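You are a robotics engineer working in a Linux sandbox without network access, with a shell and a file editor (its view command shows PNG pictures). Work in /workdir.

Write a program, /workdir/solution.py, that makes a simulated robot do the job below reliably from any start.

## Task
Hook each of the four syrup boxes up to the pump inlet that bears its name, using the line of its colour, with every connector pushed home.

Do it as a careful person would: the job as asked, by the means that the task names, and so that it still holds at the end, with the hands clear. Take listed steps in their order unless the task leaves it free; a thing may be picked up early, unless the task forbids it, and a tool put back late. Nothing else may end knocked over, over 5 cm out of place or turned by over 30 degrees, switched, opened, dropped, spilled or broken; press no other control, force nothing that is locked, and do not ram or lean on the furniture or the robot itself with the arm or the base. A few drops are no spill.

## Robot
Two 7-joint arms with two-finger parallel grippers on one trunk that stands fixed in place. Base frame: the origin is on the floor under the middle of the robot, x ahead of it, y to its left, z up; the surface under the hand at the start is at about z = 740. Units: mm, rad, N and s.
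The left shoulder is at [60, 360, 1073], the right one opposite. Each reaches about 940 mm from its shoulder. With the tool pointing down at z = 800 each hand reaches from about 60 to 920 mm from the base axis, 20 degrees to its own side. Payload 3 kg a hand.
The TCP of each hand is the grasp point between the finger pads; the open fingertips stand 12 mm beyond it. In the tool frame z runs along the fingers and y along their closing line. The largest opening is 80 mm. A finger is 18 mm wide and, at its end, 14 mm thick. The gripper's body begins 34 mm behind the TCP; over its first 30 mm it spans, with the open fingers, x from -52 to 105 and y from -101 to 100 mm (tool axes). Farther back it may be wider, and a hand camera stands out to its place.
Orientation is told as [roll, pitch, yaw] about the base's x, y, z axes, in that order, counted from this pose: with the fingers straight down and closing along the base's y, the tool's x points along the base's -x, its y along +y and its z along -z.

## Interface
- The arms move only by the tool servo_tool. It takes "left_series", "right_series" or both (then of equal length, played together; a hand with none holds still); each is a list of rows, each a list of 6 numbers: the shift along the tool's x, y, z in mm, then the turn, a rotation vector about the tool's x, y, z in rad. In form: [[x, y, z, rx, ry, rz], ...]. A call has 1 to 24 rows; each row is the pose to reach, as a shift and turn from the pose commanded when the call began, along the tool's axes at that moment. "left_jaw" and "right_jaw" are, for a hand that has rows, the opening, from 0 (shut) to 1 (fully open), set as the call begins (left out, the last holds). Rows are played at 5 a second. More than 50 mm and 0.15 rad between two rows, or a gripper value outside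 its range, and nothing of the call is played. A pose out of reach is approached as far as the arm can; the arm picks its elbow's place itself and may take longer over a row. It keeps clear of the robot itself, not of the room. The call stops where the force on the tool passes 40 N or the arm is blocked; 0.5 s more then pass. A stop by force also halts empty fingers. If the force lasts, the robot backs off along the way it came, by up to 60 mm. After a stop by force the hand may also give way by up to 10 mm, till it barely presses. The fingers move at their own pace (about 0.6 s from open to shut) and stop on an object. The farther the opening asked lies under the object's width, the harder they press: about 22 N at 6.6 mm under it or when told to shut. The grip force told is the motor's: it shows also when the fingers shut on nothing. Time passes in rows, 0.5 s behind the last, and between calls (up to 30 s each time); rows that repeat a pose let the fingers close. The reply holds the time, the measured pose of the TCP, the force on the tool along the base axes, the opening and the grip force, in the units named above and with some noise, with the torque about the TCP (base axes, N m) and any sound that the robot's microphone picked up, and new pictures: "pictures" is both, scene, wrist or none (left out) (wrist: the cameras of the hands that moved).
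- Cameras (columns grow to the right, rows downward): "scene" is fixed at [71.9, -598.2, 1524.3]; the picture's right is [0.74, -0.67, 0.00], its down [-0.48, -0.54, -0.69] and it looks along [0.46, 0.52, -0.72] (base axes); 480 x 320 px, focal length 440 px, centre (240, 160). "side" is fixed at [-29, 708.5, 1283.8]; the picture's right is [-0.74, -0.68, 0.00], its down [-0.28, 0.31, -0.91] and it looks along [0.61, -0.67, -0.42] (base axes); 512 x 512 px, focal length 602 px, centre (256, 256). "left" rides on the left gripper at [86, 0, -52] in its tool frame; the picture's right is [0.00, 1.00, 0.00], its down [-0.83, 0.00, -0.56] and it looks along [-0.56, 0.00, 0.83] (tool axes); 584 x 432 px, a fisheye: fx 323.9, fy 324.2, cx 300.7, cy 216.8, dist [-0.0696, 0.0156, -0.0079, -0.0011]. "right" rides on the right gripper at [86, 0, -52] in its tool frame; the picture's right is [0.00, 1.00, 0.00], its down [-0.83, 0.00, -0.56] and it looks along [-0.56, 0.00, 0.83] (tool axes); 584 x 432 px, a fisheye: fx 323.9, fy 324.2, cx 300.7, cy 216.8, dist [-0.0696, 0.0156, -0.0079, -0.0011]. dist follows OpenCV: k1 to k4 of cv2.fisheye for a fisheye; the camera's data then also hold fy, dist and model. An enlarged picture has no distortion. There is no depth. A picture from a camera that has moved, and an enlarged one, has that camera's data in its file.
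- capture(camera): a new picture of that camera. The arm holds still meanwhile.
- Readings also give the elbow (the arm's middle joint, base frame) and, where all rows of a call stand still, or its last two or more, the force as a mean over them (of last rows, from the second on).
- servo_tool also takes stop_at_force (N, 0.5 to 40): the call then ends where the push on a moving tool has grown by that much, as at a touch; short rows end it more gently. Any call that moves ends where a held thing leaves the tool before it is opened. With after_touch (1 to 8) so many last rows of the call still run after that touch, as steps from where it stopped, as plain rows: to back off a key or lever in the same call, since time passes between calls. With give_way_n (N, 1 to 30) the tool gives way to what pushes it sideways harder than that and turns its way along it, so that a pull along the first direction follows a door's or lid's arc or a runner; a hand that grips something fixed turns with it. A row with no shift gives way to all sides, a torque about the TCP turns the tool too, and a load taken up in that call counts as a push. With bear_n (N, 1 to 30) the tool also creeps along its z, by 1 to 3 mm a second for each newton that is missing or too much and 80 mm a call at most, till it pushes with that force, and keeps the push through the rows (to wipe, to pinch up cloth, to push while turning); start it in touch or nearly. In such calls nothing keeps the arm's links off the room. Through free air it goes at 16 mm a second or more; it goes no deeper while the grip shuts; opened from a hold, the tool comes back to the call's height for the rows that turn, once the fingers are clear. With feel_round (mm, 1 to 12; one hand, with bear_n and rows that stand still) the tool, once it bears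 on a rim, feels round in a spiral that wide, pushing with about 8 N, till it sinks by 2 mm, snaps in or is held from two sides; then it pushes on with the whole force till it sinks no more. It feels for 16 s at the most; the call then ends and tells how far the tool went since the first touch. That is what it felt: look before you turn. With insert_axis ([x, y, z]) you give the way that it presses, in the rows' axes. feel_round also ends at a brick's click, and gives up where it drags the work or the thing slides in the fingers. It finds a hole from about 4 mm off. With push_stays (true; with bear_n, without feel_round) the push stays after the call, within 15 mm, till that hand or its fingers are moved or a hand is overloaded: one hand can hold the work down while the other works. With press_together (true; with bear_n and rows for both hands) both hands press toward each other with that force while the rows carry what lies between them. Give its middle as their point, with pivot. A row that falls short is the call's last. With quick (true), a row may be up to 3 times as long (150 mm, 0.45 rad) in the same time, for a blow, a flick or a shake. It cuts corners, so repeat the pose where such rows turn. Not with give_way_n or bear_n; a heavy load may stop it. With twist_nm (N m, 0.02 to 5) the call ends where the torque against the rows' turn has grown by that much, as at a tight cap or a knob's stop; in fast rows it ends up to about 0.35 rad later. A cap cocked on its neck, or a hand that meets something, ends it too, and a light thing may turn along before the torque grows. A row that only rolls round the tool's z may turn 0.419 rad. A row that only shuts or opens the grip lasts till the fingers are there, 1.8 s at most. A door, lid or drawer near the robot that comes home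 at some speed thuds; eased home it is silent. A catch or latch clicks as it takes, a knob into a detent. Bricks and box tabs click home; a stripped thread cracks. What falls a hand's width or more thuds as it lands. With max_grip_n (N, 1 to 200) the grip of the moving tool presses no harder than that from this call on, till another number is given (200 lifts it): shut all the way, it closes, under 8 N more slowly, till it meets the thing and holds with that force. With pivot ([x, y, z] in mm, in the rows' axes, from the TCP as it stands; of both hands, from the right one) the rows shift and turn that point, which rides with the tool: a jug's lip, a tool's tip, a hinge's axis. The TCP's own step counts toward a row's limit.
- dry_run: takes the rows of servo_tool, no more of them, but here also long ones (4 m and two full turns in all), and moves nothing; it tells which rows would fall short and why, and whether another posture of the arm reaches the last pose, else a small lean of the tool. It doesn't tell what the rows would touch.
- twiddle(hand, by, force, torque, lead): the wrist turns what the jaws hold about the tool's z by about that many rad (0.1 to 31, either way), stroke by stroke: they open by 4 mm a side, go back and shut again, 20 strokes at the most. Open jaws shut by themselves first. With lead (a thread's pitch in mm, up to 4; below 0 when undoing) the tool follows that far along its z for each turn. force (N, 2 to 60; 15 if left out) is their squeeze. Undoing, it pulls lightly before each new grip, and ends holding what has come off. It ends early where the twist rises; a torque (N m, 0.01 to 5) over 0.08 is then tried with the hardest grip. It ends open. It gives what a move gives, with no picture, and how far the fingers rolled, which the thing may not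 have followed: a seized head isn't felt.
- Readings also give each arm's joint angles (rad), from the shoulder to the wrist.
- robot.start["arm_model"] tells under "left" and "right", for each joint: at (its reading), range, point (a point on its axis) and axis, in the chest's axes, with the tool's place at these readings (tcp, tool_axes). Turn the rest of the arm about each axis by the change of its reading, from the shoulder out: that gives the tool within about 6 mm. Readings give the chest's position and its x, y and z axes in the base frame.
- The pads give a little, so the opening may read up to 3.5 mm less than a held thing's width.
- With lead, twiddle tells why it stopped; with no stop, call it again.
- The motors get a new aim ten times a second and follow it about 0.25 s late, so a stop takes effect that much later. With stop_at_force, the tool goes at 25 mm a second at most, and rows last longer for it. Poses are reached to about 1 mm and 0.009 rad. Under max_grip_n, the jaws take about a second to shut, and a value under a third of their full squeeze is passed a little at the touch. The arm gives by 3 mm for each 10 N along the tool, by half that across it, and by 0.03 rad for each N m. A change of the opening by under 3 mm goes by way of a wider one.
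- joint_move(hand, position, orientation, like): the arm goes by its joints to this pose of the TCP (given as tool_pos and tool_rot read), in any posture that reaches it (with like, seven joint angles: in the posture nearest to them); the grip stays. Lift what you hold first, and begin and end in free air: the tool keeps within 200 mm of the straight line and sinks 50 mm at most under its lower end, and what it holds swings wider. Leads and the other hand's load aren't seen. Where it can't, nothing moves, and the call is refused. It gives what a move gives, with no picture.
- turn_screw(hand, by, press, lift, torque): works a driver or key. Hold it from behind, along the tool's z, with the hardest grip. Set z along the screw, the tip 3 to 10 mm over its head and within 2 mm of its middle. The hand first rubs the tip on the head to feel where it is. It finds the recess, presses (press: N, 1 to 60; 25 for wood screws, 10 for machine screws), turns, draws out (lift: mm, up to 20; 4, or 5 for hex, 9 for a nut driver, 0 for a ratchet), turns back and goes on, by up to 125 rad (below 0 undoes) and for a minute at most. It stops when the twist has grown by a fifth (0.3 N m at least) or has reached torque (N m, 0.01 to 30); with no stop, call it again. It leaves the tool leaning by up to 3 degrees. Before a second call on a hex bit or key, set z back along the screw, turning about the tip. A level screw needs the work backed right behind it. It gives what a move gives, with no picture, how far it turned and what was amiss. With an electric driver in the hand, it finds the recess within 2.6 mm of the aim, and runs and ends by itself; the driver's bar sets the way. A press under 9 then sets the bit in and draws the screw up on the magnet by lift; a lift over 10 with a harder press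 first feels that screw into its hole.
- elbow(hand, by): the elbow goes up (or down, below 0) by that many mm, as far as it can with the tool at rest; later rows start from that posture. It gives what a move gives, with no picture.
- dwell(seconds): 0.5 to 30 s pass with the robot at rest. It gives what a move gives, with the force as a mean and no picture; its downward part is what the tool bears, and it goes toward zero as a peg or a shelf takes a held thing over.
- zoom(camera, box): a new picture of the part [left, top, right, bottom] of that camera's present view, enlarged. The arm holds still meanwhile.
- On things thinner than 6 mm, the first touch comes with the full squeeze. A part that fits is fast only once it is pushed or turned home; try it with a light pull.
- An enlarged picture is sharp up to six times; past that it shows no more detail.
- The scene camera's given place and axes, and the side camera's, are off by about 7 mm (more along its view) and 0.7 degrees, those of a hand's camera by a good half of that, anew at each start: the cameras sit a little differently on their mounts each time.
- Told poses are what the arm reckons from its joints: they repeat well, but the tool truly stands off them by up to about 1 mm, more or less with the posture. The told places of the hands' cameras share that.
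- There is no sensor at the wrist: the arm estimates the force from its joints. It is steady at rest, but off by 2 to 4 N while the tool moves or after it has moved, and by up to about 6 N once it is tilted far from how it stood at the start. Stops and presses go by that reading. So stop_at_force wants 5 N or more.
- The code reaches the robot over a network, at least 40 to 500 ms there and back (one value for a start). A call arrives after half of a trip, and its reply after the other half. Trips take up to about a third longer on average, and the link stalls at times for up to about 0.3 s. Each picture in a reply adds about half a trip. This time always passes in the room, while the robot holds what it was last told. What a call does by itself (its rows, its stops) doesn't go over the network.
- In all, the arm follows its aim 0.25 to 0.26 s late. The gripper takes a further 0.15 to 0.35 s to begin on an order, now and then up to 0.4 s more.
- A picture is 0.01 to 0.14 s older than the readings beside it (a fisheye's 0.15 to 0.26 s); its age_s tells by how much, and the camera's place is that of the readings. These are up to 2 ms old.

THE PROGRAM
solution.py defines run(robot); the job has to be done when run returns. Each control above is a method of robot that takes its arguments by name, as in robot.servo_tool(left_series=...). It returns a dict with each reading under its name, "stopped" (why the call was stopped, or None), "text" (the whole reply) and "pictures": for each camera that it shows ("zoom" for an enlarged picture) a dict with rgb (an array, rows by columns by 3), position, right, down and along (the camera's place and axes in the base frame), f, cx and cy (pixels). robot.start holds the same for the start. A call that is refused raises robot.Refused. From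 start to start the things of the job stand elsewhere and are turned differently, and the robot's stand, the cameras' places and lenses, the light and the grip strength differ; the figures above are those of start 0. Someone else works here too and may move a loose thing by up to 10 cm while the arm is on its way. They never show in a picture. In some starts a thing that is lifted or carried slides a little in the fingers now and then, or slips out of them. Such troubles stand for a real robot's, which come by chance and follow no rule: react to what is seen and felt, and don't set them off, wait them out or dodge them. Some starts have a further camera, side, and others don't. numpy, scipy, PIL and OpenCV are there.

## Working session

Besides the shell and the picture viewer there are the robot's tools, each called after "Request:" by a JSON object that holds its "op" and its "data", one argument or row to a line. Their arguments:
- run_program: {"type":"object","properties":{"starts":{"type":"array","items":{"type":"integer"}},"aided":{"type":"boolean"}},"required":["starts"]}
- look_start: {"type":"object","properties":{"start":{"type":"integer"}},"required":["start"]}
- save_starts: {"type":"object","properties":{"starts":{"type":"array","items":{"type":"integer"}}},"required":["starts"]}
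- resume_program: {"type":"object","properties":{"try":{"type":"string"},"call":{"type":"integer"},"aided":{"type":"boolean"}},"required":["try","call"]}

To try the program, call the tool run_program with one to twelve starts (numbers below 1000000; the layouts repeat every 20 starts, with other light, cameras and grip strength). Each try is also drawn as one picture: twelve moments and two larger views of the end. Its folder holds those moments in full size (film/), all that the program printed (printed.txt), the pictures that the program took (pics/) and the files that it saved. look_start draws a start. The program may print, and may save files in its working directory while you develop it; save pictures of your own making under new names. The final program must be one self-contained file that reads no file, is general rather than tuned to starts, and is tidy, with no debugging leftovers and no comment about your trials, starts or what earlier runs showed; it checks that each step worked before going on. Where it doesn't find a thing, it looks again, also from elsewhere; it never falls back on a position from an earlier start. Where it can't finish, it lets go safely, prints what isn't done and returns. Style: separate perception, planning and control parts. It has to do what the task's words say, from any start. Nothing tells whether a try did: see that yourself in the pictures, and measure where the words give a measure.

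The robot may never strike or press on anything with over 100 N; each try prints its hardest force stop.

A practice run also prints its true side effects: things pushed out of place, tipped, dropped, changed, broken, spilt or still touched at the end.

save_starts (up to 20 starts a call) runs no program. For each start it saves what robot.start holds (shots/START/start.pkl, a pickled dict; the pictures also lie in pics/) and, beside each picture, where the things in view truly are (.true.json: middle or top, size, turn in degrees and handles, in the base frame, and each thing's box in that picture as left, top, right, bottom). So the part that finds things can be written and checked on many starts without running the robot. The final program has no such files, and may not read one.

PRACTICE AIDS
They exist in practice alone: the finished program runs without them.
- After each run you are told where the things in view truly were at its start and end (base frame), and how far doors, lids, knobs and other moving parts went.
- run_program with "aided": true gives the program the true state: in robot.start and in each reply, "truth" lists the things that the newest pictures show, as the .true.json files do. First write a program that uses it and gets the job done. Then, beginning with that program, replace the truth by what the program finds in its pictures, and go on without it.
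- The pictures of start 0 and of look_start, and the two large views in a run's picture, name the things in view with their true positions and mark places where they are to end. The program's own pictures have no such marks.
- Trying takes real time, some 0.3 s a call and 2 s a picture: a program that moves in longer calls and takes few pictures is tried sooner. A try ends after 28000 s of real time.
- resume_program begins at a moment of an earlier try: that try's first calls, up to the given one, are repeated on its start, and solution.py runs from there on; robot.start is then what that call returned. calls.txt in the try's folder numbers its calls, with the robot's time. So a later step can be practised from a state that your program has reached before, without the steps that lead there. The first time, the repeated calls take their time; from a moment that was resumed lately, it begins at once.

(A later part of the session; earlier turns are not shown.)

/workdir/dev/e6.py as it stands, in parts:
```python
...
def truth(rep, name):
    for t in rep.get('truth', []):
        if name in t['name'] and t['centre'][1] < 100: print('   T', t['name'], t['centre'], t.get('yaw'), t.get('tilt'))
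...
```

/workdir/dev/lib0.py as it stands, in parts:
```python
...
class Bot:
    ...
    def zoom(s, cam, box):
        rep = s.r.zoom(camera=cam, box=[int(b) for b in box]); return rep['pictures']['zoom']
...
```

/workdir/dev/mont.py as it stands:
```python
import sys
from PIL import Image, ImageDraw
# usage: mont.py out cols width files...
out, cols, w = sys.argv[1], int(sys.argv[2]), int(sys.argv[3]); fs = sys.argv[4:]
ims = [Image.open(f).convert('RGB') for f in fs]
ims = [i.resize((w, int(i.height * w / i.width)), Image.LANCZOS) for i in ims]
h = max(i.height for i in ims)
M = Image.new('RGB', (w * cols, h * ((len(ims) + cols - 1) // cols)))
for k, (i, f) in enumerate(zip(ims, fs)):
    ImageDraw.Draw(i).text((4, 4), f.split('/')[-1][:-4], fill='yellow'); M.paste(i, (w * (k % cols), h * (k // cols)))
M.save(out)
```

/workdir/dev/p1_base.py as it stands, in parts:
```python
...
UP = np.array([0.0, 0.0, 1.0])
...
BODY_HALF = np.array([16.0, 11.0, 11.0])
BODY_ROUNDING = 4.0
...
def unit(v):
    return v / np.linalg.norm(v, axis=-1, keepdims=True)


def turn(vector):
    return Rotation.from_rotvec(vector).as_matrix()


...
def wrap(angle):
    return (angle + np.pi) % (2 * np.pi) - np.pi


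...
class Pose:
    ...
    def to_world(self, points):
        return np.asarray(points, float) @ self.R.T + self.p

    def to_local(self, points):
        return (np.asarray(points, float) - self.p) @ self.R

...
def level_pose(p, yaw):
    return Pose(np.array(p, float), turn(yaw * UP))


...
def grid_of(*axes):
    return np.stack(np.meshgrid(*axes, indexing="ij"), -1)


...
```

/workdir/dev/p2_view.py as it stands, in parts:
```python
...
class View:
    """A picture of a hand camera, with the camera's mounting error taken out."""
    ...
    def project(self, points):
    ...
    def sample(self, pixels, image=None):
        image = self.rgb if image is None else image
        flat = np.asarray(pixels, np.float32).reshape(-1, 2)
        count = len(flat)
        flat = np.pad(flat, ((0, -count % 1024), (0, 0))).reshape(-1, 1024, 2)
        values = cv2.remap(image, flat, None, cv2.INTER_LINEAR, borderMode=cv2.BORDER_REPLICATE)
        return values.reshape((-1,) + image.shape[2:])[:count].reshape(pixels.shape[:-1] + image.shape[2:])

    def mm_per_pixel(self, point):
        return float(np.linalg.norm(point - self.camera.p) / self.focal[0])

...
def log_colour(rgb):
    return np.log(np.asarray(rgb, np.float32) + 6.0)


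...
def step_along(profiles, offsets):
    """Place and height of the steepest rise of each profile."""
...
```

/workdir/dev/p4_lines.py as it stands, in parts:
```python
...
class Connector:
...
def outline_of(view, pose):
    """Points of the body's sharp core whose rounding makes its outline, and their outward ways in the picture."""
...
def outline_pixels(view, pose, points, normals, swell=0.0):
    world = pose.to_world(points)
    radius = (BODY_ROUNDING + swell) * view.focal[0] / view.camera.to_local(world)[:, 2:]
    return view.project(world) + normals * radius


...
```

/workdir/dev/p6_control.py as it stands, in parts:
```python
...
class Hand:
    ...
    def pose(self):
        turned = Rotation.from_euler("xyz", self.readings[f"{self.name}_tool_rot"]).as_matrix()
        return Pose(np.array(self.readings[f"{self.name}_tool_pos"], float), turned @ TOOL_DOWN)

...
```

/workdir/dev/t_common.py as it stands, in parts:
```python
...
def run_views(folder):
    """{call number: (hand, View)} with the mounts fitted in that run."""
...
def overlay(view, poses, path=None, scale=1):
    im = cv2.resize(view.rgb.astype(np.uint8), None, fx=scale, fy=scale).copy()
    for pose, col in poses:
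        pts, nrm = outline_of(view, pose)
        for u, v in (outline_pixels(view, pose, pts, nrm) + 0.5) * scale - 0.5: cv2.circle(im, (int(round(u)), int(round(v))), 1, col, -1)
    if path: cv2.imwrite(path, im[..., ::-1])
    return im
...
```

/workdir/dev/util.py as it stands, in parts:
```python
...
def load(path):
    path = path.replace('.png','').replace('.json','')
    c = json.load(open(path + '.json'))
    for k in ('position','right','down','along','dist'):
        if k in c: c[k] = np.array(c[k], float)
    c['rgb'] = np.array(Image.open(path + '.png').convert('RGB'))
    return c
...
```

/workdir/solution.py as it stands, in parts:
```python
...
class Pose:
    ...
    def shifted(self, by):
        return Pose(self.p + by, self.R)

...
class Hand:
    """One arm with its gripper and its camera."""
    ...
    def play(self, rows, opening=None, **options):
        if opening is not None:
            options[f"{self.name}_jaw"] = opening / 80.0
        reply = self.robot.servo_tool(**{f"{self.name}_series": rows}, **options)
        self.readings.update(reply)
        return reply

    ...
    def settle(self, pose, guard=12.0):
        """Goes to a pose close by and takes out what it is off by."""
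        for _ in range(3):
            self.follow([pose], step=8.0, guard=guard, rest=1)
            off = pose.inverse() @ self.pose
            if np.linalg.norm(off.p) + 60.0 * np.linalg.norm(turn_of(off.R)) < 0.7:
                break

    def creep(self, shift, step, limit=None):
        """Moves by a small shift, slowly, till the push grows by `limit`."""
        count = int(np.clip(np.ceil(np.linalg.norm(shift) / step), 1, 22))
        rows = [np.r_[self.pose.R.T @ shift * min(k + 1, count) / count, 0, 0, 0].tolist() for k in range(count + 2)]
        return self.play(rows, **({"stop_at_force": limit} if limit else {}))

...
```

View /workdir/view/a.png

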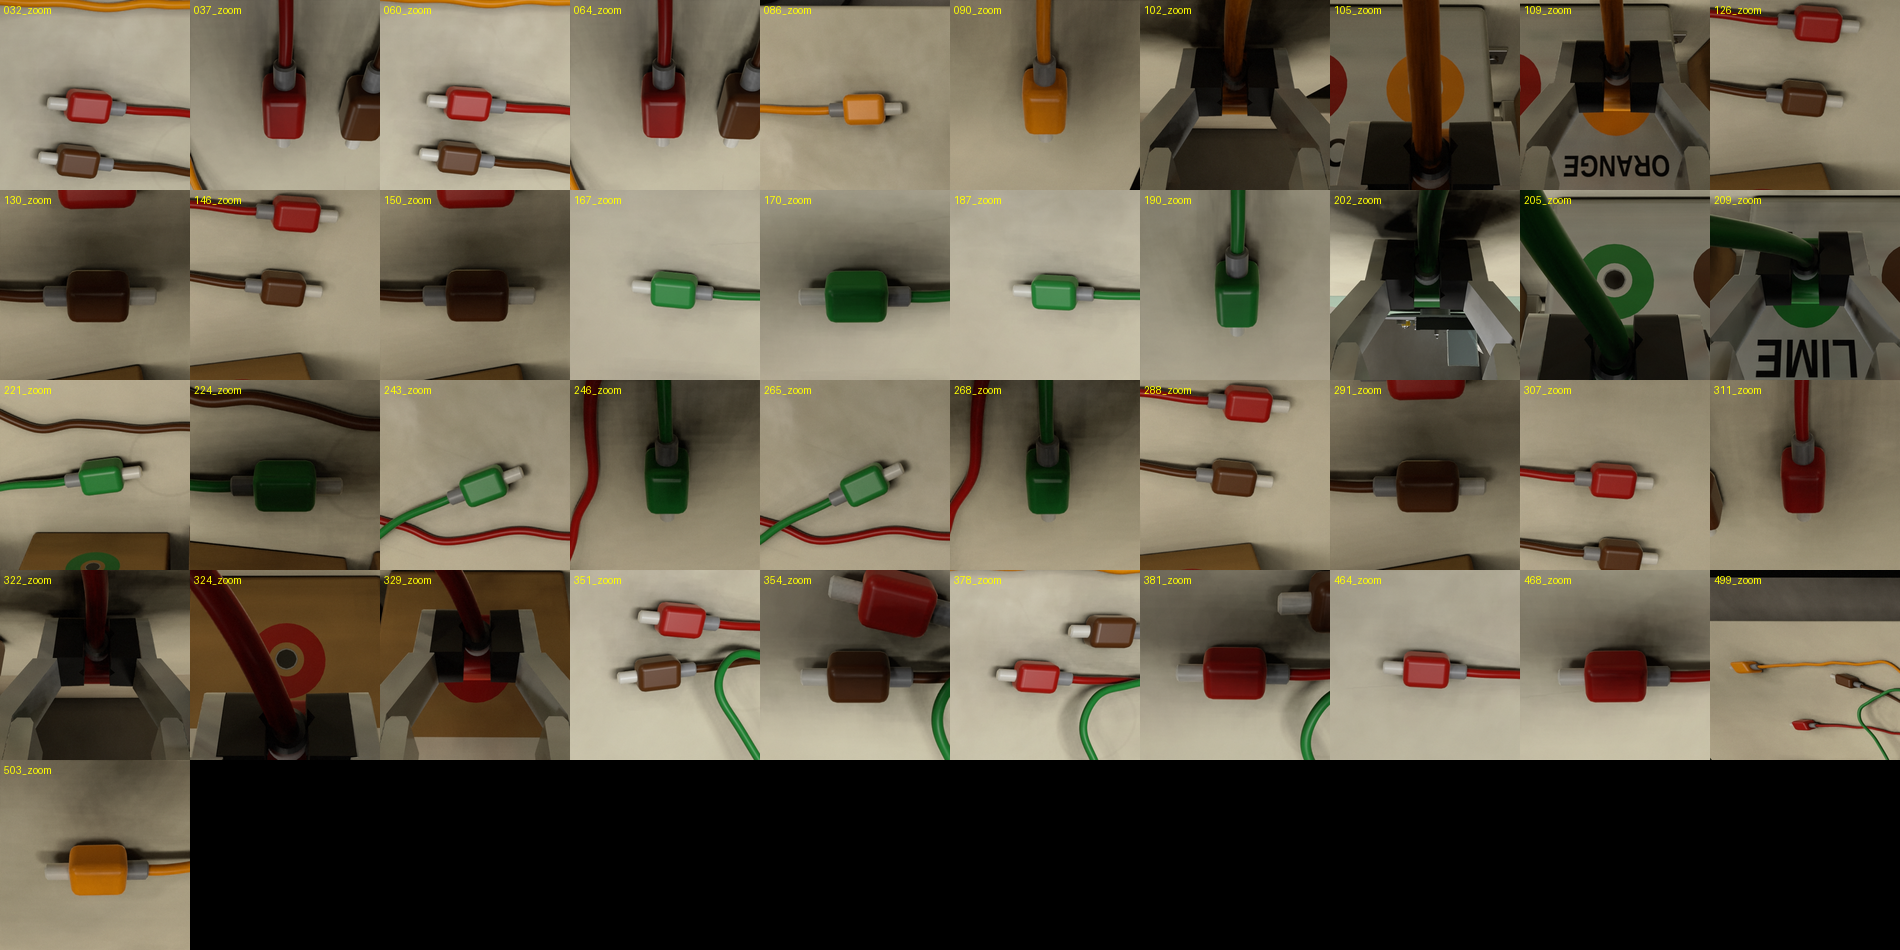

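```bash
cd /workdir; P=runs/010_start0/pics; python3 - <<'EOF'
import cv2, numpy as np
P='/workdir/runs/010_start0/pics/'
ims=[]
for n in ('052','060','093','100','603','607','273','278','357','364'):
    im=cv2.imread(P+n+'_zoom.png')[60:460,150:430].astype(float)
    im=(255*(im/255)**0.55).astype(np.uint8); cv2.putText(im,n,(5,20),0,0.7,(0,255,255),2); ims.append(cv2.resize(im,None,fx=1.3,fy=1.3))
cv2.imwrite('/workdir/view/a.png',np.vstack([np.hstack(ims[0::2]),np.hstack(ims[1::2])]))
EOF
```

```text
(no output)
```

View /workdir/view/a.png

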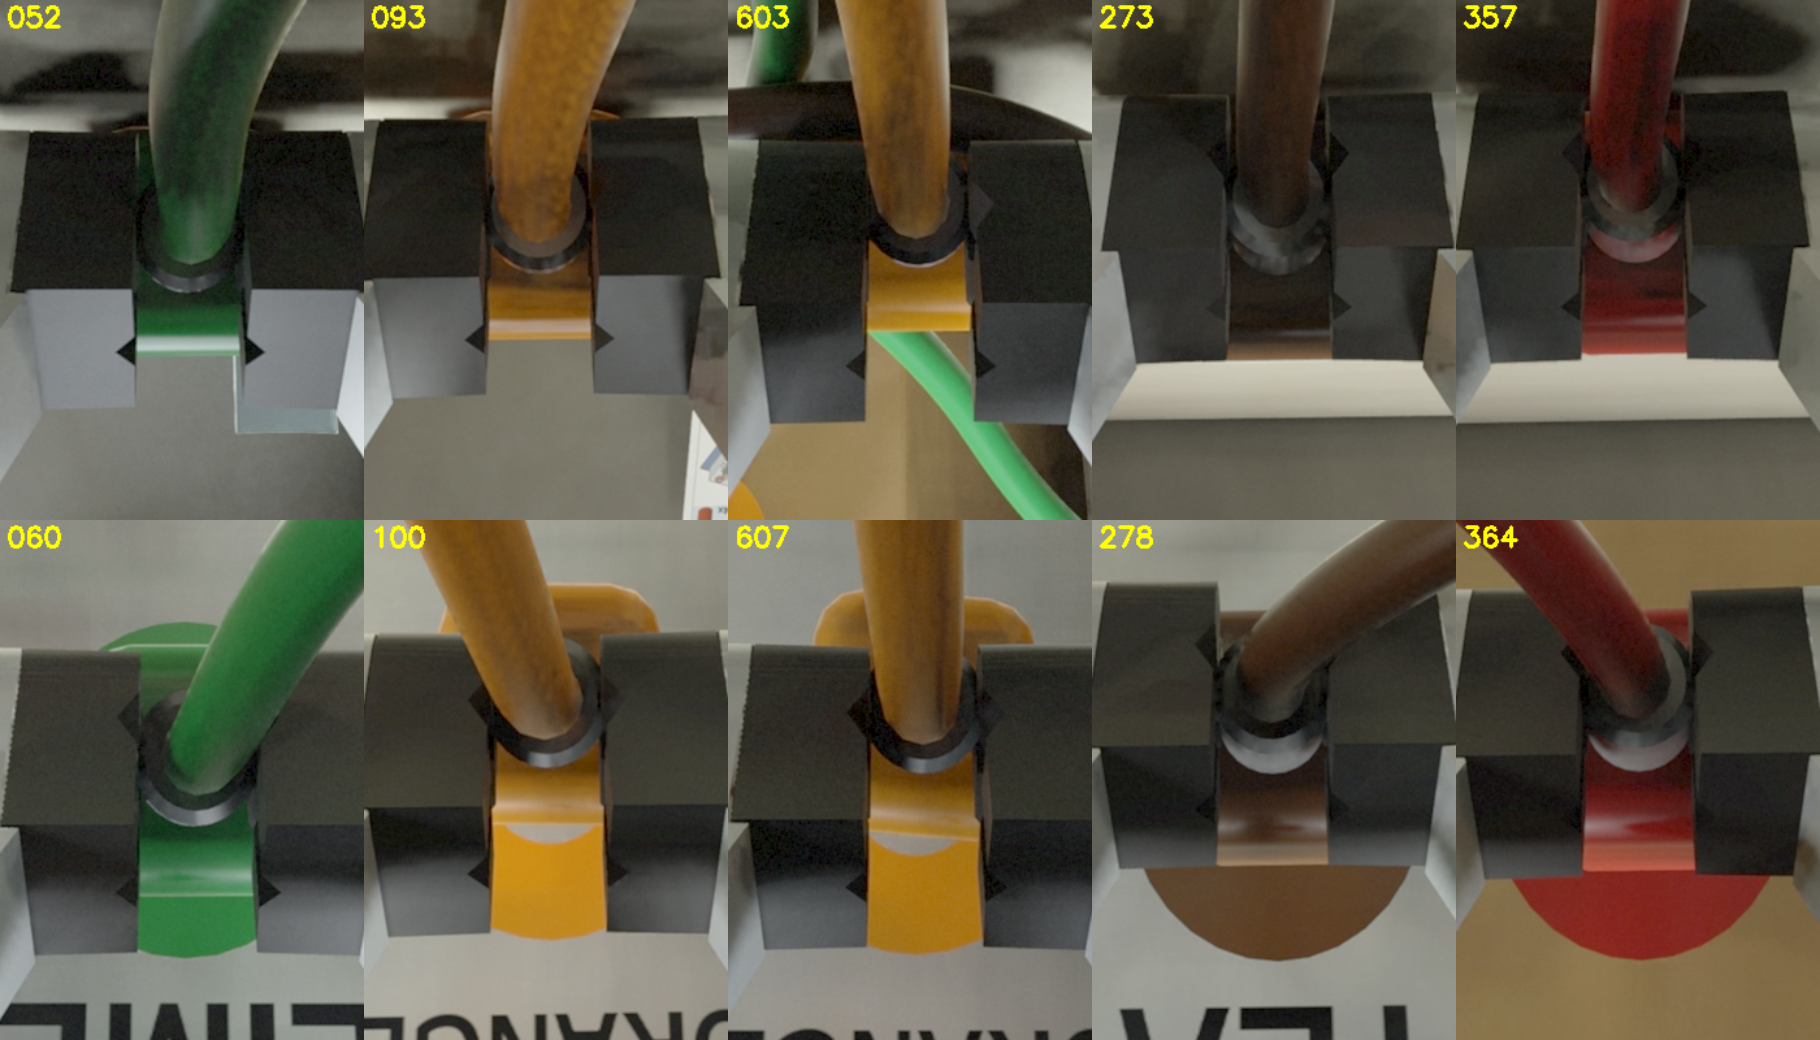

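```bash
cd /workdir; cat > dev/t16.py <<'EOF'
import sys; sys.path.insert(0,'/workdir/dev')
from t_common import *
Z = pickle.load(open('/workdir/view/z010.pkl','rb'))
def mk(e):
    n,h,k,pic,tp,tR,cp,cR,w = e; v = View(pic, Pose(tp,tR), white=w); v.camera = Pose(cp,cR); return n,v
V0 = dict(map(mk,Z[0])); V11 = dict(map(mk,Z[1]))
def chroma(rgb, white):
    tint = log_colour(rgb) - log_colour(white)
    return tint - tint.mean(-1, keepdims=True)
def fit2(views, guess, sig=(0.02,0.001,0.001), swell=0.03):
    def posed(x): return Pose(x[:3], turn(x[3] * UP) @ turn([0.0, x[4], 0.0]) @ turn([x[5], 0.0, 0.0]))
    def misfit(x):
        parts = [np.sum((outline_pixels(view, posed(x), points, normals, x[6]) - edge) * normals, 1) * scale / 0.25 for view, points, normals, edge, scale in matches]
        return np.concatenate(parts + [(x - start) / sigma])
    start = np.r_[guess.pose.p, guess.pose.yaw, 0.0, 0.0, 0.0]
    sigma = np.r_[20.0, 20.0, sig[0], 0.5, sig[1], sig[2], swell]
    x = start
    for reach in (7.0, 4.0, 2.5, 1.5):
        matches, tried = [], 0
        for view in views:
            points, normals = outline_of(view, posed(x))
            scale = view.mm_per_pixel(x[:3])
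            offsets = np.linspace(-reach, reach, 25) / scale
            rim = outline_pixels(view, posed(x), points, normals)
            img = cv2.GaussianBlur(view.rgb,(0,0),1.2)
            inside = posed(x).to_world(grid_of(np.arange(-11.0, 12, 2), np.arange(-7.0, 8, 2), 5.0))
            d = unit(np.median(chroma(view.sample(view.project(inside)), view.white).reshape(-1,3),0))
            c = chroma(view.sample(rim[:, None] + offsets[:, None] * normals[:, None], img), view.white)
            place, height = step_along(-np.clip(c @ d / 0.22, 0, 1), offsets)
            good = height > 0.3
            matches.append((view, points[good], normals[good], (rim + place[:, None] * normals)[good], scale))
            tried += len(points)
        x = least_squares(misfit, x, loss="cauchy", f_scale=reach, x_scale=[1, 1, 1, 0.05, 0.05, 0.05, 1], max_nfev=25).x
    r = misfit(x)[:-len(x)]
    return posed(x), np.sum(np.abs(r) < 2.5) / tried, np.sqrt(np.mean(np.minimum(r*r,4)))*0.25, x
cases = [(V11,32,37,'red',(398,-166,176+90)),(V11,86,90,'orange',(316,286,91)),(V11,126,130,'brown',(502,417,84)),(V11,167,170,'green',(473,-338,265))]
tr = {(t['name'].split()[0], t['centre'][1]>0): t for t in util.truth(0) if 'connector' in t['name']}
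for a,b,c,left in ((32,37,'green',0),(74,79,'orange',1),(172,175,'red',0),(237,240,'brown',1),(291,294,'green',1),(346,349,'red',1),(377,381,'orange',0),(396,400,'brown',0)):
    t = tr[c,bool(left)]; cases.append((V0,a,b,c,(*t['centre'][:2],t['yaw']+90)))
if __name__=='__main__':
  for L,W,R in ((16,11,4),(15,11,4),(15,11,3),(15,11,5),(14.5,11,4),(15.5,11,4),(15,11.3,4),(15,10.7,4)):
    BODY_HALF[:] = L,W,W; BODY_ROUNDING = R
    out=[]
    for V,a,b,col,(x,y,yaw) in cases:
        g = level_pose([x,y,751],np.radians(yaw))
        res = [fit2([V[n]],Connector(col,g)) for n in (a,b)]
        out.append([res[0][2],res[1][2]])
    print(L,W,R,np.mean(out,0)*100, np.array(out)[:,1]*100)
EOF
python3 dev/t16.py
```

```text
16 11 4 [19.17   nan] [ 7.41 14.79 19.58 14.82 10.05 14.46 26.72 17.55   nan 13.41 19.12 37.77]
15 11 4 [nan nan] [13.89 15.08 22.19 16.81 11.73 15.91 17.87 19.7    nan 15.62 18.36 32.52]
15 11 3 [nan nan] [13.89 15.08 22.19 16.81 11.73 15.91 17.87 19.7    nan 15.62 18.36 32.52]
15 11 5 [nan nan] [13.89 15.08 22.19 16.81 11.73 15.91 17.87 19.7    nan 15.62 18.36 32.52]
14.5 11 4 [nan nan] [14.25 19.45 16.2  10.87  9.43 19.44 17.48 12.62 29.98 18.74 11.46   nan]
15.5 11 4 [15.8  19.36] [11.46 13.8  22.01 21.88 11.75 13.03 21.74 23.28 31.44 10.39 17.38 34.11]
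15 11.3 4 [  nan 17.87] [15.03 16.83 21.34 13.01 13.85 19.49 25.99 16.98 30.56 16.9  16.05  8.44]
15 10.7 4 [15.48   nan] [12.28 12.35 22.04 16.2  11.01 13.46 10.58 23.2  32.26 13.89 14.6    nan]
numpy/_core/fromnumeric.py:3860: RuntimeWarning: Mean of empty slice.
  return _methods._mean(a, axis=axis, dtype=dtype,
numpy/_core/_methods.py:144: RuntimeWarning: invalid value encountered in scalar divide
  ret = ret.dtype.type(ret / rcount)
```

```bash
cd /workdir; cat > dev/t17.py <<'EOF'
from t16 import *
BODY_HALF[:] = 15,11,11
ims=[]
for V,a,b,col,(x,y,yaw) in cases:
    g = level_pose([x,y,751],np.radians(yaw))
    for n in (a,b):
        v=V[n]; pose,sup,rms,xx = fit2([v],Connector(col,g))
        print(n,col,g.to_local(pose.p),'%.1f'%np.degrees(wrap(pose.yaw-g.yaw)),'%.2f %.2f'%(sup,rms))
        p=v.project(g.p).astype(int); r=int(30/v.mm_per_pixel(g.p))
        import copy; w=copy.copy(v); w.rgb=255*(v.rgb/255)**0.6
        im=np.pad(overlay(w,[(pose,(0,255,255))]),((200,200),(200,200),(0,0)))
        ims.append(cv2.resize(im[p[1]+200-r:p[1]+200+r,p[0]+200-r:p[0]+200+r],(316,316)))
cv2.imwrite('/workdir/view/a.png',np.vstack([np.hstack(ims[k:k+6]) for k in range(0,24,6)])[...,::-1])
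EOF
cd dev; python3 t17.py 2>/dev/null
```

```text
32 red [-1.01 -0.06  0.  ] -0.3 0.90 0.18
37 red [-1.75 -0.38  0.  ] -0.5 0.96 0.14
86 orange [-1.26  1.27  0.  ] 0.2 0.89 0.08
90 orange [-0.95  2.18  0.  ] -0.2 0.96 0.15
126 brown [-1.58  1.97  0.  ] 0.0 0.90 0.21
130 brown [-0.16  1.14  0.  ] -0.5 0.86 0.22
167 green [ 1.12  0.24 -0.  ] -0.2 0.88 0.19
170 green [ 0.99 -0.15  0.  ] 0.1 0.86 0.17
32 green [-0.52  1.55  0.  ] 0.9 0.89 0.21
37 green [ 0.01  1.02 -0.  ] 0.1 0.97 0.12
74 orange [-1.3  -0.14  0.  ] -0.4 0.90 0.08
79 orange [-0.75 -0.1   0.  ] -0.5 0.96 0.16
172 red [-0.16  1.43 -0.  ] -2.8 0.54 0.13
175 red [-0.13  1.38  0.  ] -3.7 0.53 0.18
237 brown [-1.45 -0.42  0.  ] -0.5 0.81 0.23
240 brown [-0.76  0.81 -0.  ] -0.3 0.86 0.20
291 green [ 3.43  0.95 -0.  ] -0.9 0.30 0.23
294 green [0. 0. 0.] 0.0 0.00 nan
346 red [-5.6   1.36  0.  ] -5.6 0.95 0.18
349 red [-4.56  0.58  0.  ] -6.1 0.98 0.16
377 orange [-3.29  0.84  0.  ] 2.0 0.96 0.17
381 orange [-3.95 -0.11  0.  ] 2.6 0.83 0.18
396 brown [0. 0. 0.] 0.0 0.00 nan
400 brown [37.74 -6.01  0.  ] 80.7 0.12 0.33
```

View /workdir/view/a.png

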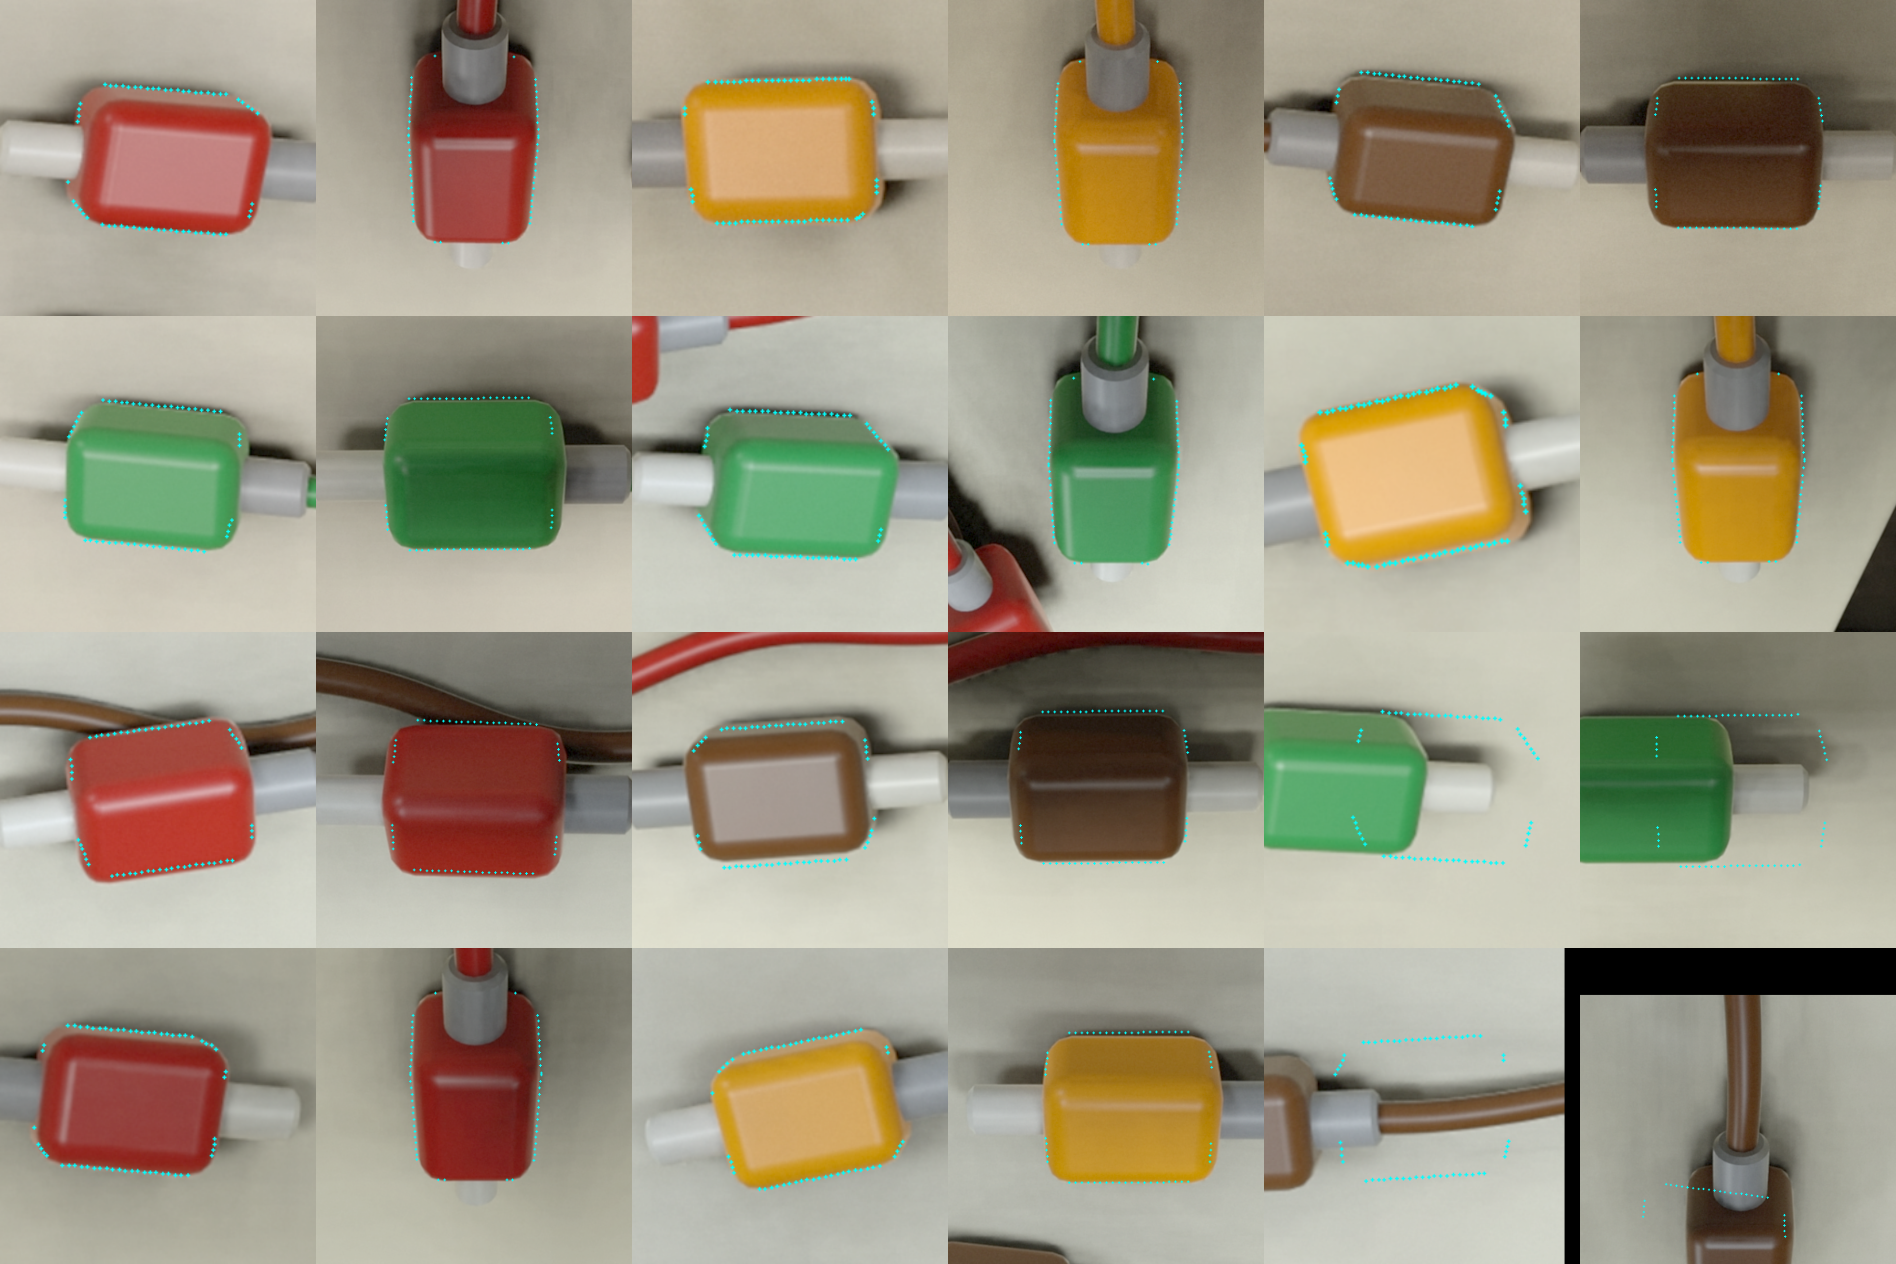

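```bash
cd /workdir/dev; cat > t18.py <<'EOF'
from t16 import *
import t_common
good=[cases[k] for k in (0,1,2,3,4,5,7,9,10)]
for L,W,R in ((16,11,4),(16,11,5),(16,11,4.5),(16,10.7,4),(15.7,11,5),(16,11,5.5),(16.3,11,5),(16,11.2,5),(15.7,10.8,4.5)):
    BODY_HALF[:] = L,W,W; t_common.BODY_ROUNDING = R
    out=[];j=[]
    for V,a,b,col,(x,y,yaw) in good:
        g = level_pose([x,y,751],np.radians(yaw))
        res = [fit2([V[n]],Connector(col,g)) for n in (a,b)]
        out.append([res[0][2],res[1][2],res[0][1],res[1][1]])
        j.append(fit2([V[a],V[b]],Connector(col,res[1][0]),sig=(5,0.001,0.001))[0].p[2]-751)
    print(L,W,R,np.mean(out,0)*100, np.array(j))
EOF
python3 t18.py
```

```text
16 11 4 [21.   14.58 94.43 99.08] [-0.47 -0.72  2.29 -1.11  1.18 -0.47 -0.44 -0.42 -1.83]
16 11 5 [15.07 12.07 95.7  98.33] [ 0.78 -1.01  2.94 -1.16  1.39  0.28 -0.3  -6.98 -1.65]
16 11 4.5 [17.71 13.31 95.14 98.4 ] [ 0.82 -1.03  2.73 -1.17  1.4  -0.02 -0.39 -1.81 -1.78]
16 10.7 4 [21.53 15.48 91.66 97.03] [-0.46 -0.85  2.9  -1.37  1.46  0.58 -0.46 -0.59 -1.78]
15.7 11 5 [13.05 11.77 96.75 98.74] [ 0.57 -0.83  2.6  -1.04  1.29  0.48 -0.27 -6.95 -1.67]
16 11 5.5 [12.97 12.31 96.04 97.71] [ 0.99 -0.52  3.18 -1.03  1.23  0.5  -0.25 -7.14 -1.59]
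16.3 11 5 [18.92 12.86 93.78 95.98] [ 0.61 -0.36  3.19 -1.26  1.35  0.92 -0.31 -6.86 -1.73]
16 11.2 5 [14.62 11.85 96.34 99.37] [ 0.82 -1.02  2.56 -1.02  1.34  0.44 -0.33 -6.96 -1.71]
15.7 10.8 4.5 [14.64 11.73 95.58 98.97] [ 0.91 -0.48  2.66 -1.14  1.4   0.25 -0.34 -6.78 -1.71]
```

```bash
cd /workdir; cat dev/lib0.py | head -60; sed -n 85,98p runs/010_start11/calls.txt
cat > dev/e9.py <<'EOF'
def run(robot):
    np.set_printoptions(precision=1, suppress=True)
    h = Hand.__new__(Hand); h.robot, h.name, h.readings = robot, 'left', dict(robot.start)
    pre = h.pose; axis = unit(pre.R[:, 2] * [1, 1, 0]); side = np.cross(UP, axis)
    print(pre.p, axis)
    def snap(): robot.zoom(camera='left', box=[200, 170, 400, 370])
    snap()
    for a, u in ((0, 0), (0, -3), (3.5, 0), (0, -5), (0, 5), (-4, -4), (0, -7)):
        p = pre.shifted(a * side + u * UP + 3 * axis)
        h.settle(p)
        t = h.readings['time']
        r = h.play([[0.0] * 6] * 3, bear_n=14, feel_round=8, insert_axis=(h.pose.R.T @ axis).tolist())
        d = h.pose.p - pre.p
        print((a, u), '%.0fs' % (r['time'] - t), np.array([d @ axis, d @ side, d[2]]), h.force, h.width, r.get('heard'), r['stopped'], [l for l in r['text'].split('\n') if ':' not in l[:22]])
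        r = h.creep(-(d @ axis + 2) * axis, 1.0)
        print('  out', r.get('heard'), r['stopped'], h.width)
        h.settle(pre); snap()
EOF
cat dev/p[0-9]*.py dev/e9.py > solution.py
```

```text
import numpy as np, cv2, pickle
from scipy.spatial.transform import Rotation as Rot
np.set_printoptions(precision=2, suppress=True, linewidth=160)
R0 = np.diag([-1., 1., -1.])
def rpy2R(rpy): return Rot.from_euler('xyz', rpy).as_matrix() @ R0
def R2rpy(R): return Rot.from_matrix(R @ R0).as_euler('xyz')
def ori(yaw=0, lean=0, roll=0):
    # degrees; lean>0: fingers point forward (tool -x side up, camera low)
    return Rot.from_euler('ZXY', [yaw, roll, -lean], degrees=True).as_matrix() @ R0
class Bot:
    def __init__(s, robot):
        s.r = robot; s.last = dict(robot.start); s.n = 0
    def pose(s, h):
        return np.array(s.last[h + '_tool_pos'], float), rpy2R(s.last[h + '_tool_rot'])
    def upd(s, rep):
        s.last.update(rep); return rep
    def rows(s, h, p, R, step=40, astep=0.13, n=None):
        p0, Ra = s.pose(h)
        d = Ra.T @ (np.array(p, float) - p0); w = Rot.from_matrix(Ra.T @ R).as_rotvec()
        n = n or max(1, int(np.ceil(max(np.linalg.norm(d) / step, np.linalg.norm(w) / astep))))
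        return [list(np.r_[d, w] * (i + 1) / n) for i in range(n)]
    def move(s, h, p, R=None, jaw=None, step=40, astep=0.13, hold=0, **kw):
        if R is None: R = s.pose(h)[1]
        for _ in range(8):
            rows = s.rows(h, p, R, step, astep)
            rows += [rows[-1]] * hold
            a = {h + '_series': rows[:24]}
            if jaw is not None: a[h + '_jaw'] = jaw
            rep = s.upd(s.r.servo_tool(**a, **kw))
            if rep['stopped']: print('STOP', h, rep['stopped'])
            if len(rows) <= 24 or rep['stopped']: break
        return rep
    def jaw(s, h, v, **kw):
        return s.upd(s.r.servo_tool(**{h + '_series': [[0.] * 6] * 2, h + '_jaw': v}, **kw))
    def show(s, h, tag=''):
        L = s.last
        print(tag, h, 'p', np.array(L[h + '_tool_pos']), 'rot', np.degrees(L[h + '_tool_rot']), 'F', L[h + '_contact_force'], 'T', L[h + '_torque'], 'w', L[h + '_grip_width'], 'q', L[h + '_joint angles'])
    def cap(s, cam, name=None):
        rep = s.r.capture(camera=cam); return rep['pictures'][cam]
    def zoom(s, cam, box):
        rep = s.r.zoom(camera=cam, box=[int(b) for b in box]); return rep['pictures']['zoom']
def project(c, P):
    P = np.asarray(P, float) - c['position']
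    x, y, z = P @ c['right'], P @ c['down'], P @ c['along']
    if c.get('model') == 'fisheye':
        r = np.hypot(x, y) + 1e-9; t = np.arctan2(r, z); k = c['dist']; t2 = t * t
        td = t * (1 + t2 * (k[0] + t2 * (k[1] + t2 * (k[2] + t2 * k[3]))))
        return np.stack([c['cx'] + c['f'] * td * x / r, c['cy'] + c['fy'] * td * y / r], -1)
    return np.stack([c['cx'] + c['f'] * x / z, c['cy'] + c.get('fy', c['f']) * y / z], -1)
def zoom_at(b, cam, c, P, half):
    u, v = project(c, P)
    return b.zoom(cam, [u - half, v - half * .75, u + half, v + half * .75])
85 159.8 s servo_tool
86 160.7 s servo_tool
87 161.7 s servo_tool
88 161.8 s zoom
89 167.2 s servo_tool
90 171.5 s servo_tool
91 174.0 s servo_tool
92 176.6 s servo_tool
93 179.2 s servo_tool
94 181.1 s servo_tool
95 182.7 s servo_tool
96 184.2 s servo_tool
97 187.0 s servo_tool
98 188.3 s servo_tool
```

Request:
{"op": "resume_program", "data": {
  "try": "010_start11",
  "call": 87
}}

```text
start 11: the program ran to its end; ended at 303 s after 54 calls; force stops 0; side effects: syrup orange line a is still touched; picture: runs/012_start11/film.png
truly, at the start (base frame, mm): orange syrup line middle [324.0, -9.0, 744.0]; orange connector middle [316.0, 286.0, 751.0], turned 1.0 degrees; orange connector middle [328.0, -304.0, 751.0], turned -179.0 degrees; red syrup line middle [423.0, 128.0, 744.0]; red connector middle [444.0, 422.0, 751.0], turned -5.0 degrees; red connector middle [398.0, -166.0, 751.0], turned 176.0 degrees; brown syrup line middle [473.0, 123.0, 744.0]; brown connector middle [502.0, 417.0, 751.0], turned -6.0 degrees; brown connector middle [440.0, -170.0, 751.0], turned 174.0 degrees; green syrup line middle [502.0, -45.0, 744.0]; green connector middle [527.0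, 249.0, 751.0], turned -5.0 degrees; green connector middle [473.0, -338.0, 751.0], turned 175.0 degrees; orange syrup box middle [670.0, -192.0, 835.0], turned -90.0 degrees; tea syrup box middle [660.0, -331.0, 835.0], turned -93.0 degrees; lime syrup box middle [670.0, 258.0, 835.0], turned -90.0 degrees; cola syrup box middle [653.0, 395.0, 835.0], turned -82.0 degrees
truly, at the end (base frame, mm): orange syrup line middle [364.0, -36.0, 749.0]; orange connector middle [547.0, 123.0, 798.0], turned -100.0 degrees; orange connector middle [328.0, -307.0, 751.0], turned -177.0 degrees; red syrup line middle [422.0, 128.0, 744.0]; red connector middle [444.0, 422.0, 751.0], turned -4.0 degrees; red connector middle [398.0, -167.0, 751.0], turned 176.0 degrees; brown syrup line middle [473.0, 123.0, 744.0]; brown connector middle [502.0, 417.0, 751.0], turned -6.0 degrees; brown connector middle [440.0, -170.0, 751.0], turned 174.0 degrees; green syrup line middle [502.0, -45.0, 744.0]; green connector middle [527.0, 249.0, 751.0], turned -5.0 degrees; green connector middle [473.0, -338.0, 751.0], turned 175.0 degrees; lime syrup box middle [670.0, 258.0, 835.0], turned -90.0 degrees; cola syrup box middle [653.0, 395.0, 835.0], turned -82.0 degrees; orange syrup box middle [670.0, -192.0, 835.0], turned -90.0 degrees; tea syrup box middle [660.0, -331.0, 835.0], turned -93.0 degrees
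[519.5 122.7 794.8] [ 1.  0. -0.]
(0, 0) 6s [20.2  0.   1. ] [-1.8 -0.8  0.6] 8.8 snap stopped in row 3 (left hand): it sank and bears again, or is held from two sides; the commanded pose is now the measured one ["left joints allow a turn about the tool's z of: [3.142, -2.618]", 'the left tool went since the first touch: [6.3, 0.0, 1.2]', 'stopped in row 3 (left hand): it sank and bears again, or is held from two sides; the commanded pose is now the measured one']
  out pop None 8.8
(0, -3) 7s [16.8  0.4 -0.5] [-1.9 -1.8 -1.2] 8.8 None stopped in row 3 (left hand): it sank and bears again, or is held from two sides; the commanded pose is now the measured one ["left joints allow a turn about the tool's z of: [3.142, -2.618]", 'the left tool went since the first touch: [10.2, 0.9, 2.6]', 'stopped in row 3 (left hand): it sank and bears again, or is held from two sides; the commanded pose is now the measured one']
  out None None 8.8
(3.5, 0) 7s [16.5 -0.1 -1. ] [-1.1 -1.6 -0.2] 8.8 None stopped in row 3 (left hand): it sank and bears again, or is held from two sides; the commanded pose is now the measured one ["left joints allow a turn about the tool's z of: [3.142, -2.618]", 'the left tool went since the first touch: [9.9, -3.3, -1.1]', 'stopped in row 3 (left hand): it sank and bears again, or is held from two sides; the commanded pose is now the measured one']
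  out None None 8.8
(0, -5) 6s [15.8  0.6 -1.9] [-2.1  0.6 -0.1] 8.8 None stopped in row 3 (left hand): it sank and bears again, or is held from two sides; the commanded pose is now the measured one ["left joints allow a turn about the tool's z of: [3.142, -2.618]", 'the left tool went since the first touch: [9.2, 0.8, 2.6]', 'stopped in row 3 (left hand): it sank and bears again, or is held from two sides; the commanded pose is now the measured one']
  out None None 8.8
(0, 5) 17s [10.9  6.4  3.9] [-8.9 -2.3 -4.2] 8.5 None None ["left joints allow a turn about the tool's z of: [3.142, -2.618]", 'the left tool went since the first touch: [4.1, 5.8, -0.9]']
  out None None 8.5
(-4, -4) 18s [10.6 -3.5  2. ] [-10.2   2.8  -0.2] 8.5 None None ["left joints allow a turn about the tool's z of: [3.142, -2.443]", 'the left tool went since the first touch: [0.0, -0.1, 6.2]']
  out None None 8.5
(0, -7) 18s [11.   5.  -8.3] [-11.   -0.5  -0.8] 8.5 None None ["left joints allow a turn about the tool's z of: [3.142, -2.618]", 'the left tool went since the first touch: [0.0, 6.1, -0.6]']
  out None None 8.5
```

```bash
cd /workdir; ls runs | tail -4
python3 dev/mont.py view/a.png 8 240 runs/012_start11/pics/*zoom.png; python3 - <<'EOF'
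import pickle, numpy as np
np.set_printoptions(precision=2, suppress=True, linewidth=170)
start, log = pickle.load(open('/workdir/runs/011_start11/log.pkl','rb'))[:2]
for j in start['arm_model']['left']['joints'] if isinstance(start['arm_model']['left'],dict) and 'joints' in start['arm_model']['left'] else []: print(j['range'])
for i in (0,1,2,4,6,8,10,19,20,21,26,27,32,39):
    r=log[i][2]; print(i+1, np.array(r['left_joint angles']), np.array(r['right_joint angles']))
print(log[27][2]['text'])
EOF
```

```text
010_start0
010_start11
011_start11
012_start11
1 [-0.02 -0.41 -0.03  2.32 -0.01  1.23 -0.04] [ 0.17 -0.09  0.09  2.21  0.01  1.02  0.25]
2 [-0.02 -0.41 -0.03  2.32 -0.01  1.23 -0.04] [ 0.04 -0.41 -0.08  2.33 -0.04  1.23 -0.02]
3 [ 0.07 -0.55  0.1   2.44  0.08  1.39  0.13] [ 0.04 -0.41 -0.08  2.33 -0.03  1.23 -0.02]
5 [ 0.2  -0.8  -0.21  3.01 -0.02  0.77 -0.73] [ 0.04 -0.41 -0.08  2.33 -0.03  1.23 -0.02]
7 [-0.11 -0.76  0.96  2.91  0.71  0.54  0.21] [ 0.04 -0.41 -0.08  2.33 -0.03  1.23 -0.02]
9 [-0.46 -0.83  1.25  2.53  0.68  1.02  1.07] [ 0.04 -0.41 -0.08  2.33 -0.03  1.23 -0.02]
11 [-0.59 -0.47  0.47  2.32  0.21  1.25 -0.23] [ 0.04 -0.41 -0.08  2.33 -0.03  1.23 -0.02]
20 [-0.58 -0.47  0.47  2.32  0.21  1.25 -0.23] [ 0.62 -0.5  -0.57  2.31 -0.28  1.26  0.2 ]
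21 [-0.5  -0.72  0.46  2.49  0.28  1.46 -0.22] [ 0.62 -0.5  -0.57  2.31 -0.28  1.26  0.2 ]
22 [-0.5  -0.72  0.46  2.49  0.28  1.46 -0.22] [ 0.69 -0.64 -0.36  2.47 -0.15  1.42  0.45]
27 [-0.5  -0.72  0.46  2.49  0.28  1.46 -0.22] [-0.64 -0.54  1.3   2.44  0.21  1.12  2.07]
28 [-0.5  -0.72  0.46  2.49  0.28  1.46 -0.22] [-0.99 -0.84  1.77  2.48  0.68  0.95  1.83]
33 [-0.5  -0.72  0.46  2.49  0.28  1.46 -0.22] [-1.29 -0.74  2.13  2.52  1.12  0.6   1.49]
40 [-0.5  -0.72  0.46  2.49  0.28  1.46 -0.21] [-0.27 -0.67  0.43  2.47  0.27  1.44  0.  ]
time: 56.4
left_tool_pos: [387.4, 334.0, 1126.5]
left_tool_rot: [-0.002, 0.138, -0.005]
left_contact_force: [0.0, 0.1, 0.8]
left_mean force: [0.11, 0.1, 0.75]
left_torque: [-0.27, -0.16, -0.02]
left_grip_width: 80.0
left_grasp_force: 0.1
left_joint angles: [-0.501, -0.723, 0.461, 2.492, 0.278, 1.464, -0.22]
left_elbow: [-56.9, 254.1, 1358.9]
right_tool_pos: [401.4, -135.3, 860.9]
right_tool_rot: [0.004, -0.403, -1.641]
right_contact_force: [1.3, 1.9, 2.3]
right_mean force: [0.95, 1.41, 2.13]
right_torque: [-0.25, 0.11, -0.05]
right_grip_width: 80.0
right_grasp_force: 0.1
right_joint angles: [-0.986, -0.843, 1.768, 2.475, 0.684, 0.953, 1.833]
right_elbow: [-9.1, -110.1, 1271.0]
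right joints allow a turn about the tool's z of: [0.524, -6.109]
chest position: [0.1, -0.2, 1072.9]
chest axes: [[1.0, 0.0, 0.0], [0.0, 1.0, 0.0], [0.0, 0.0, 1.0]]
```

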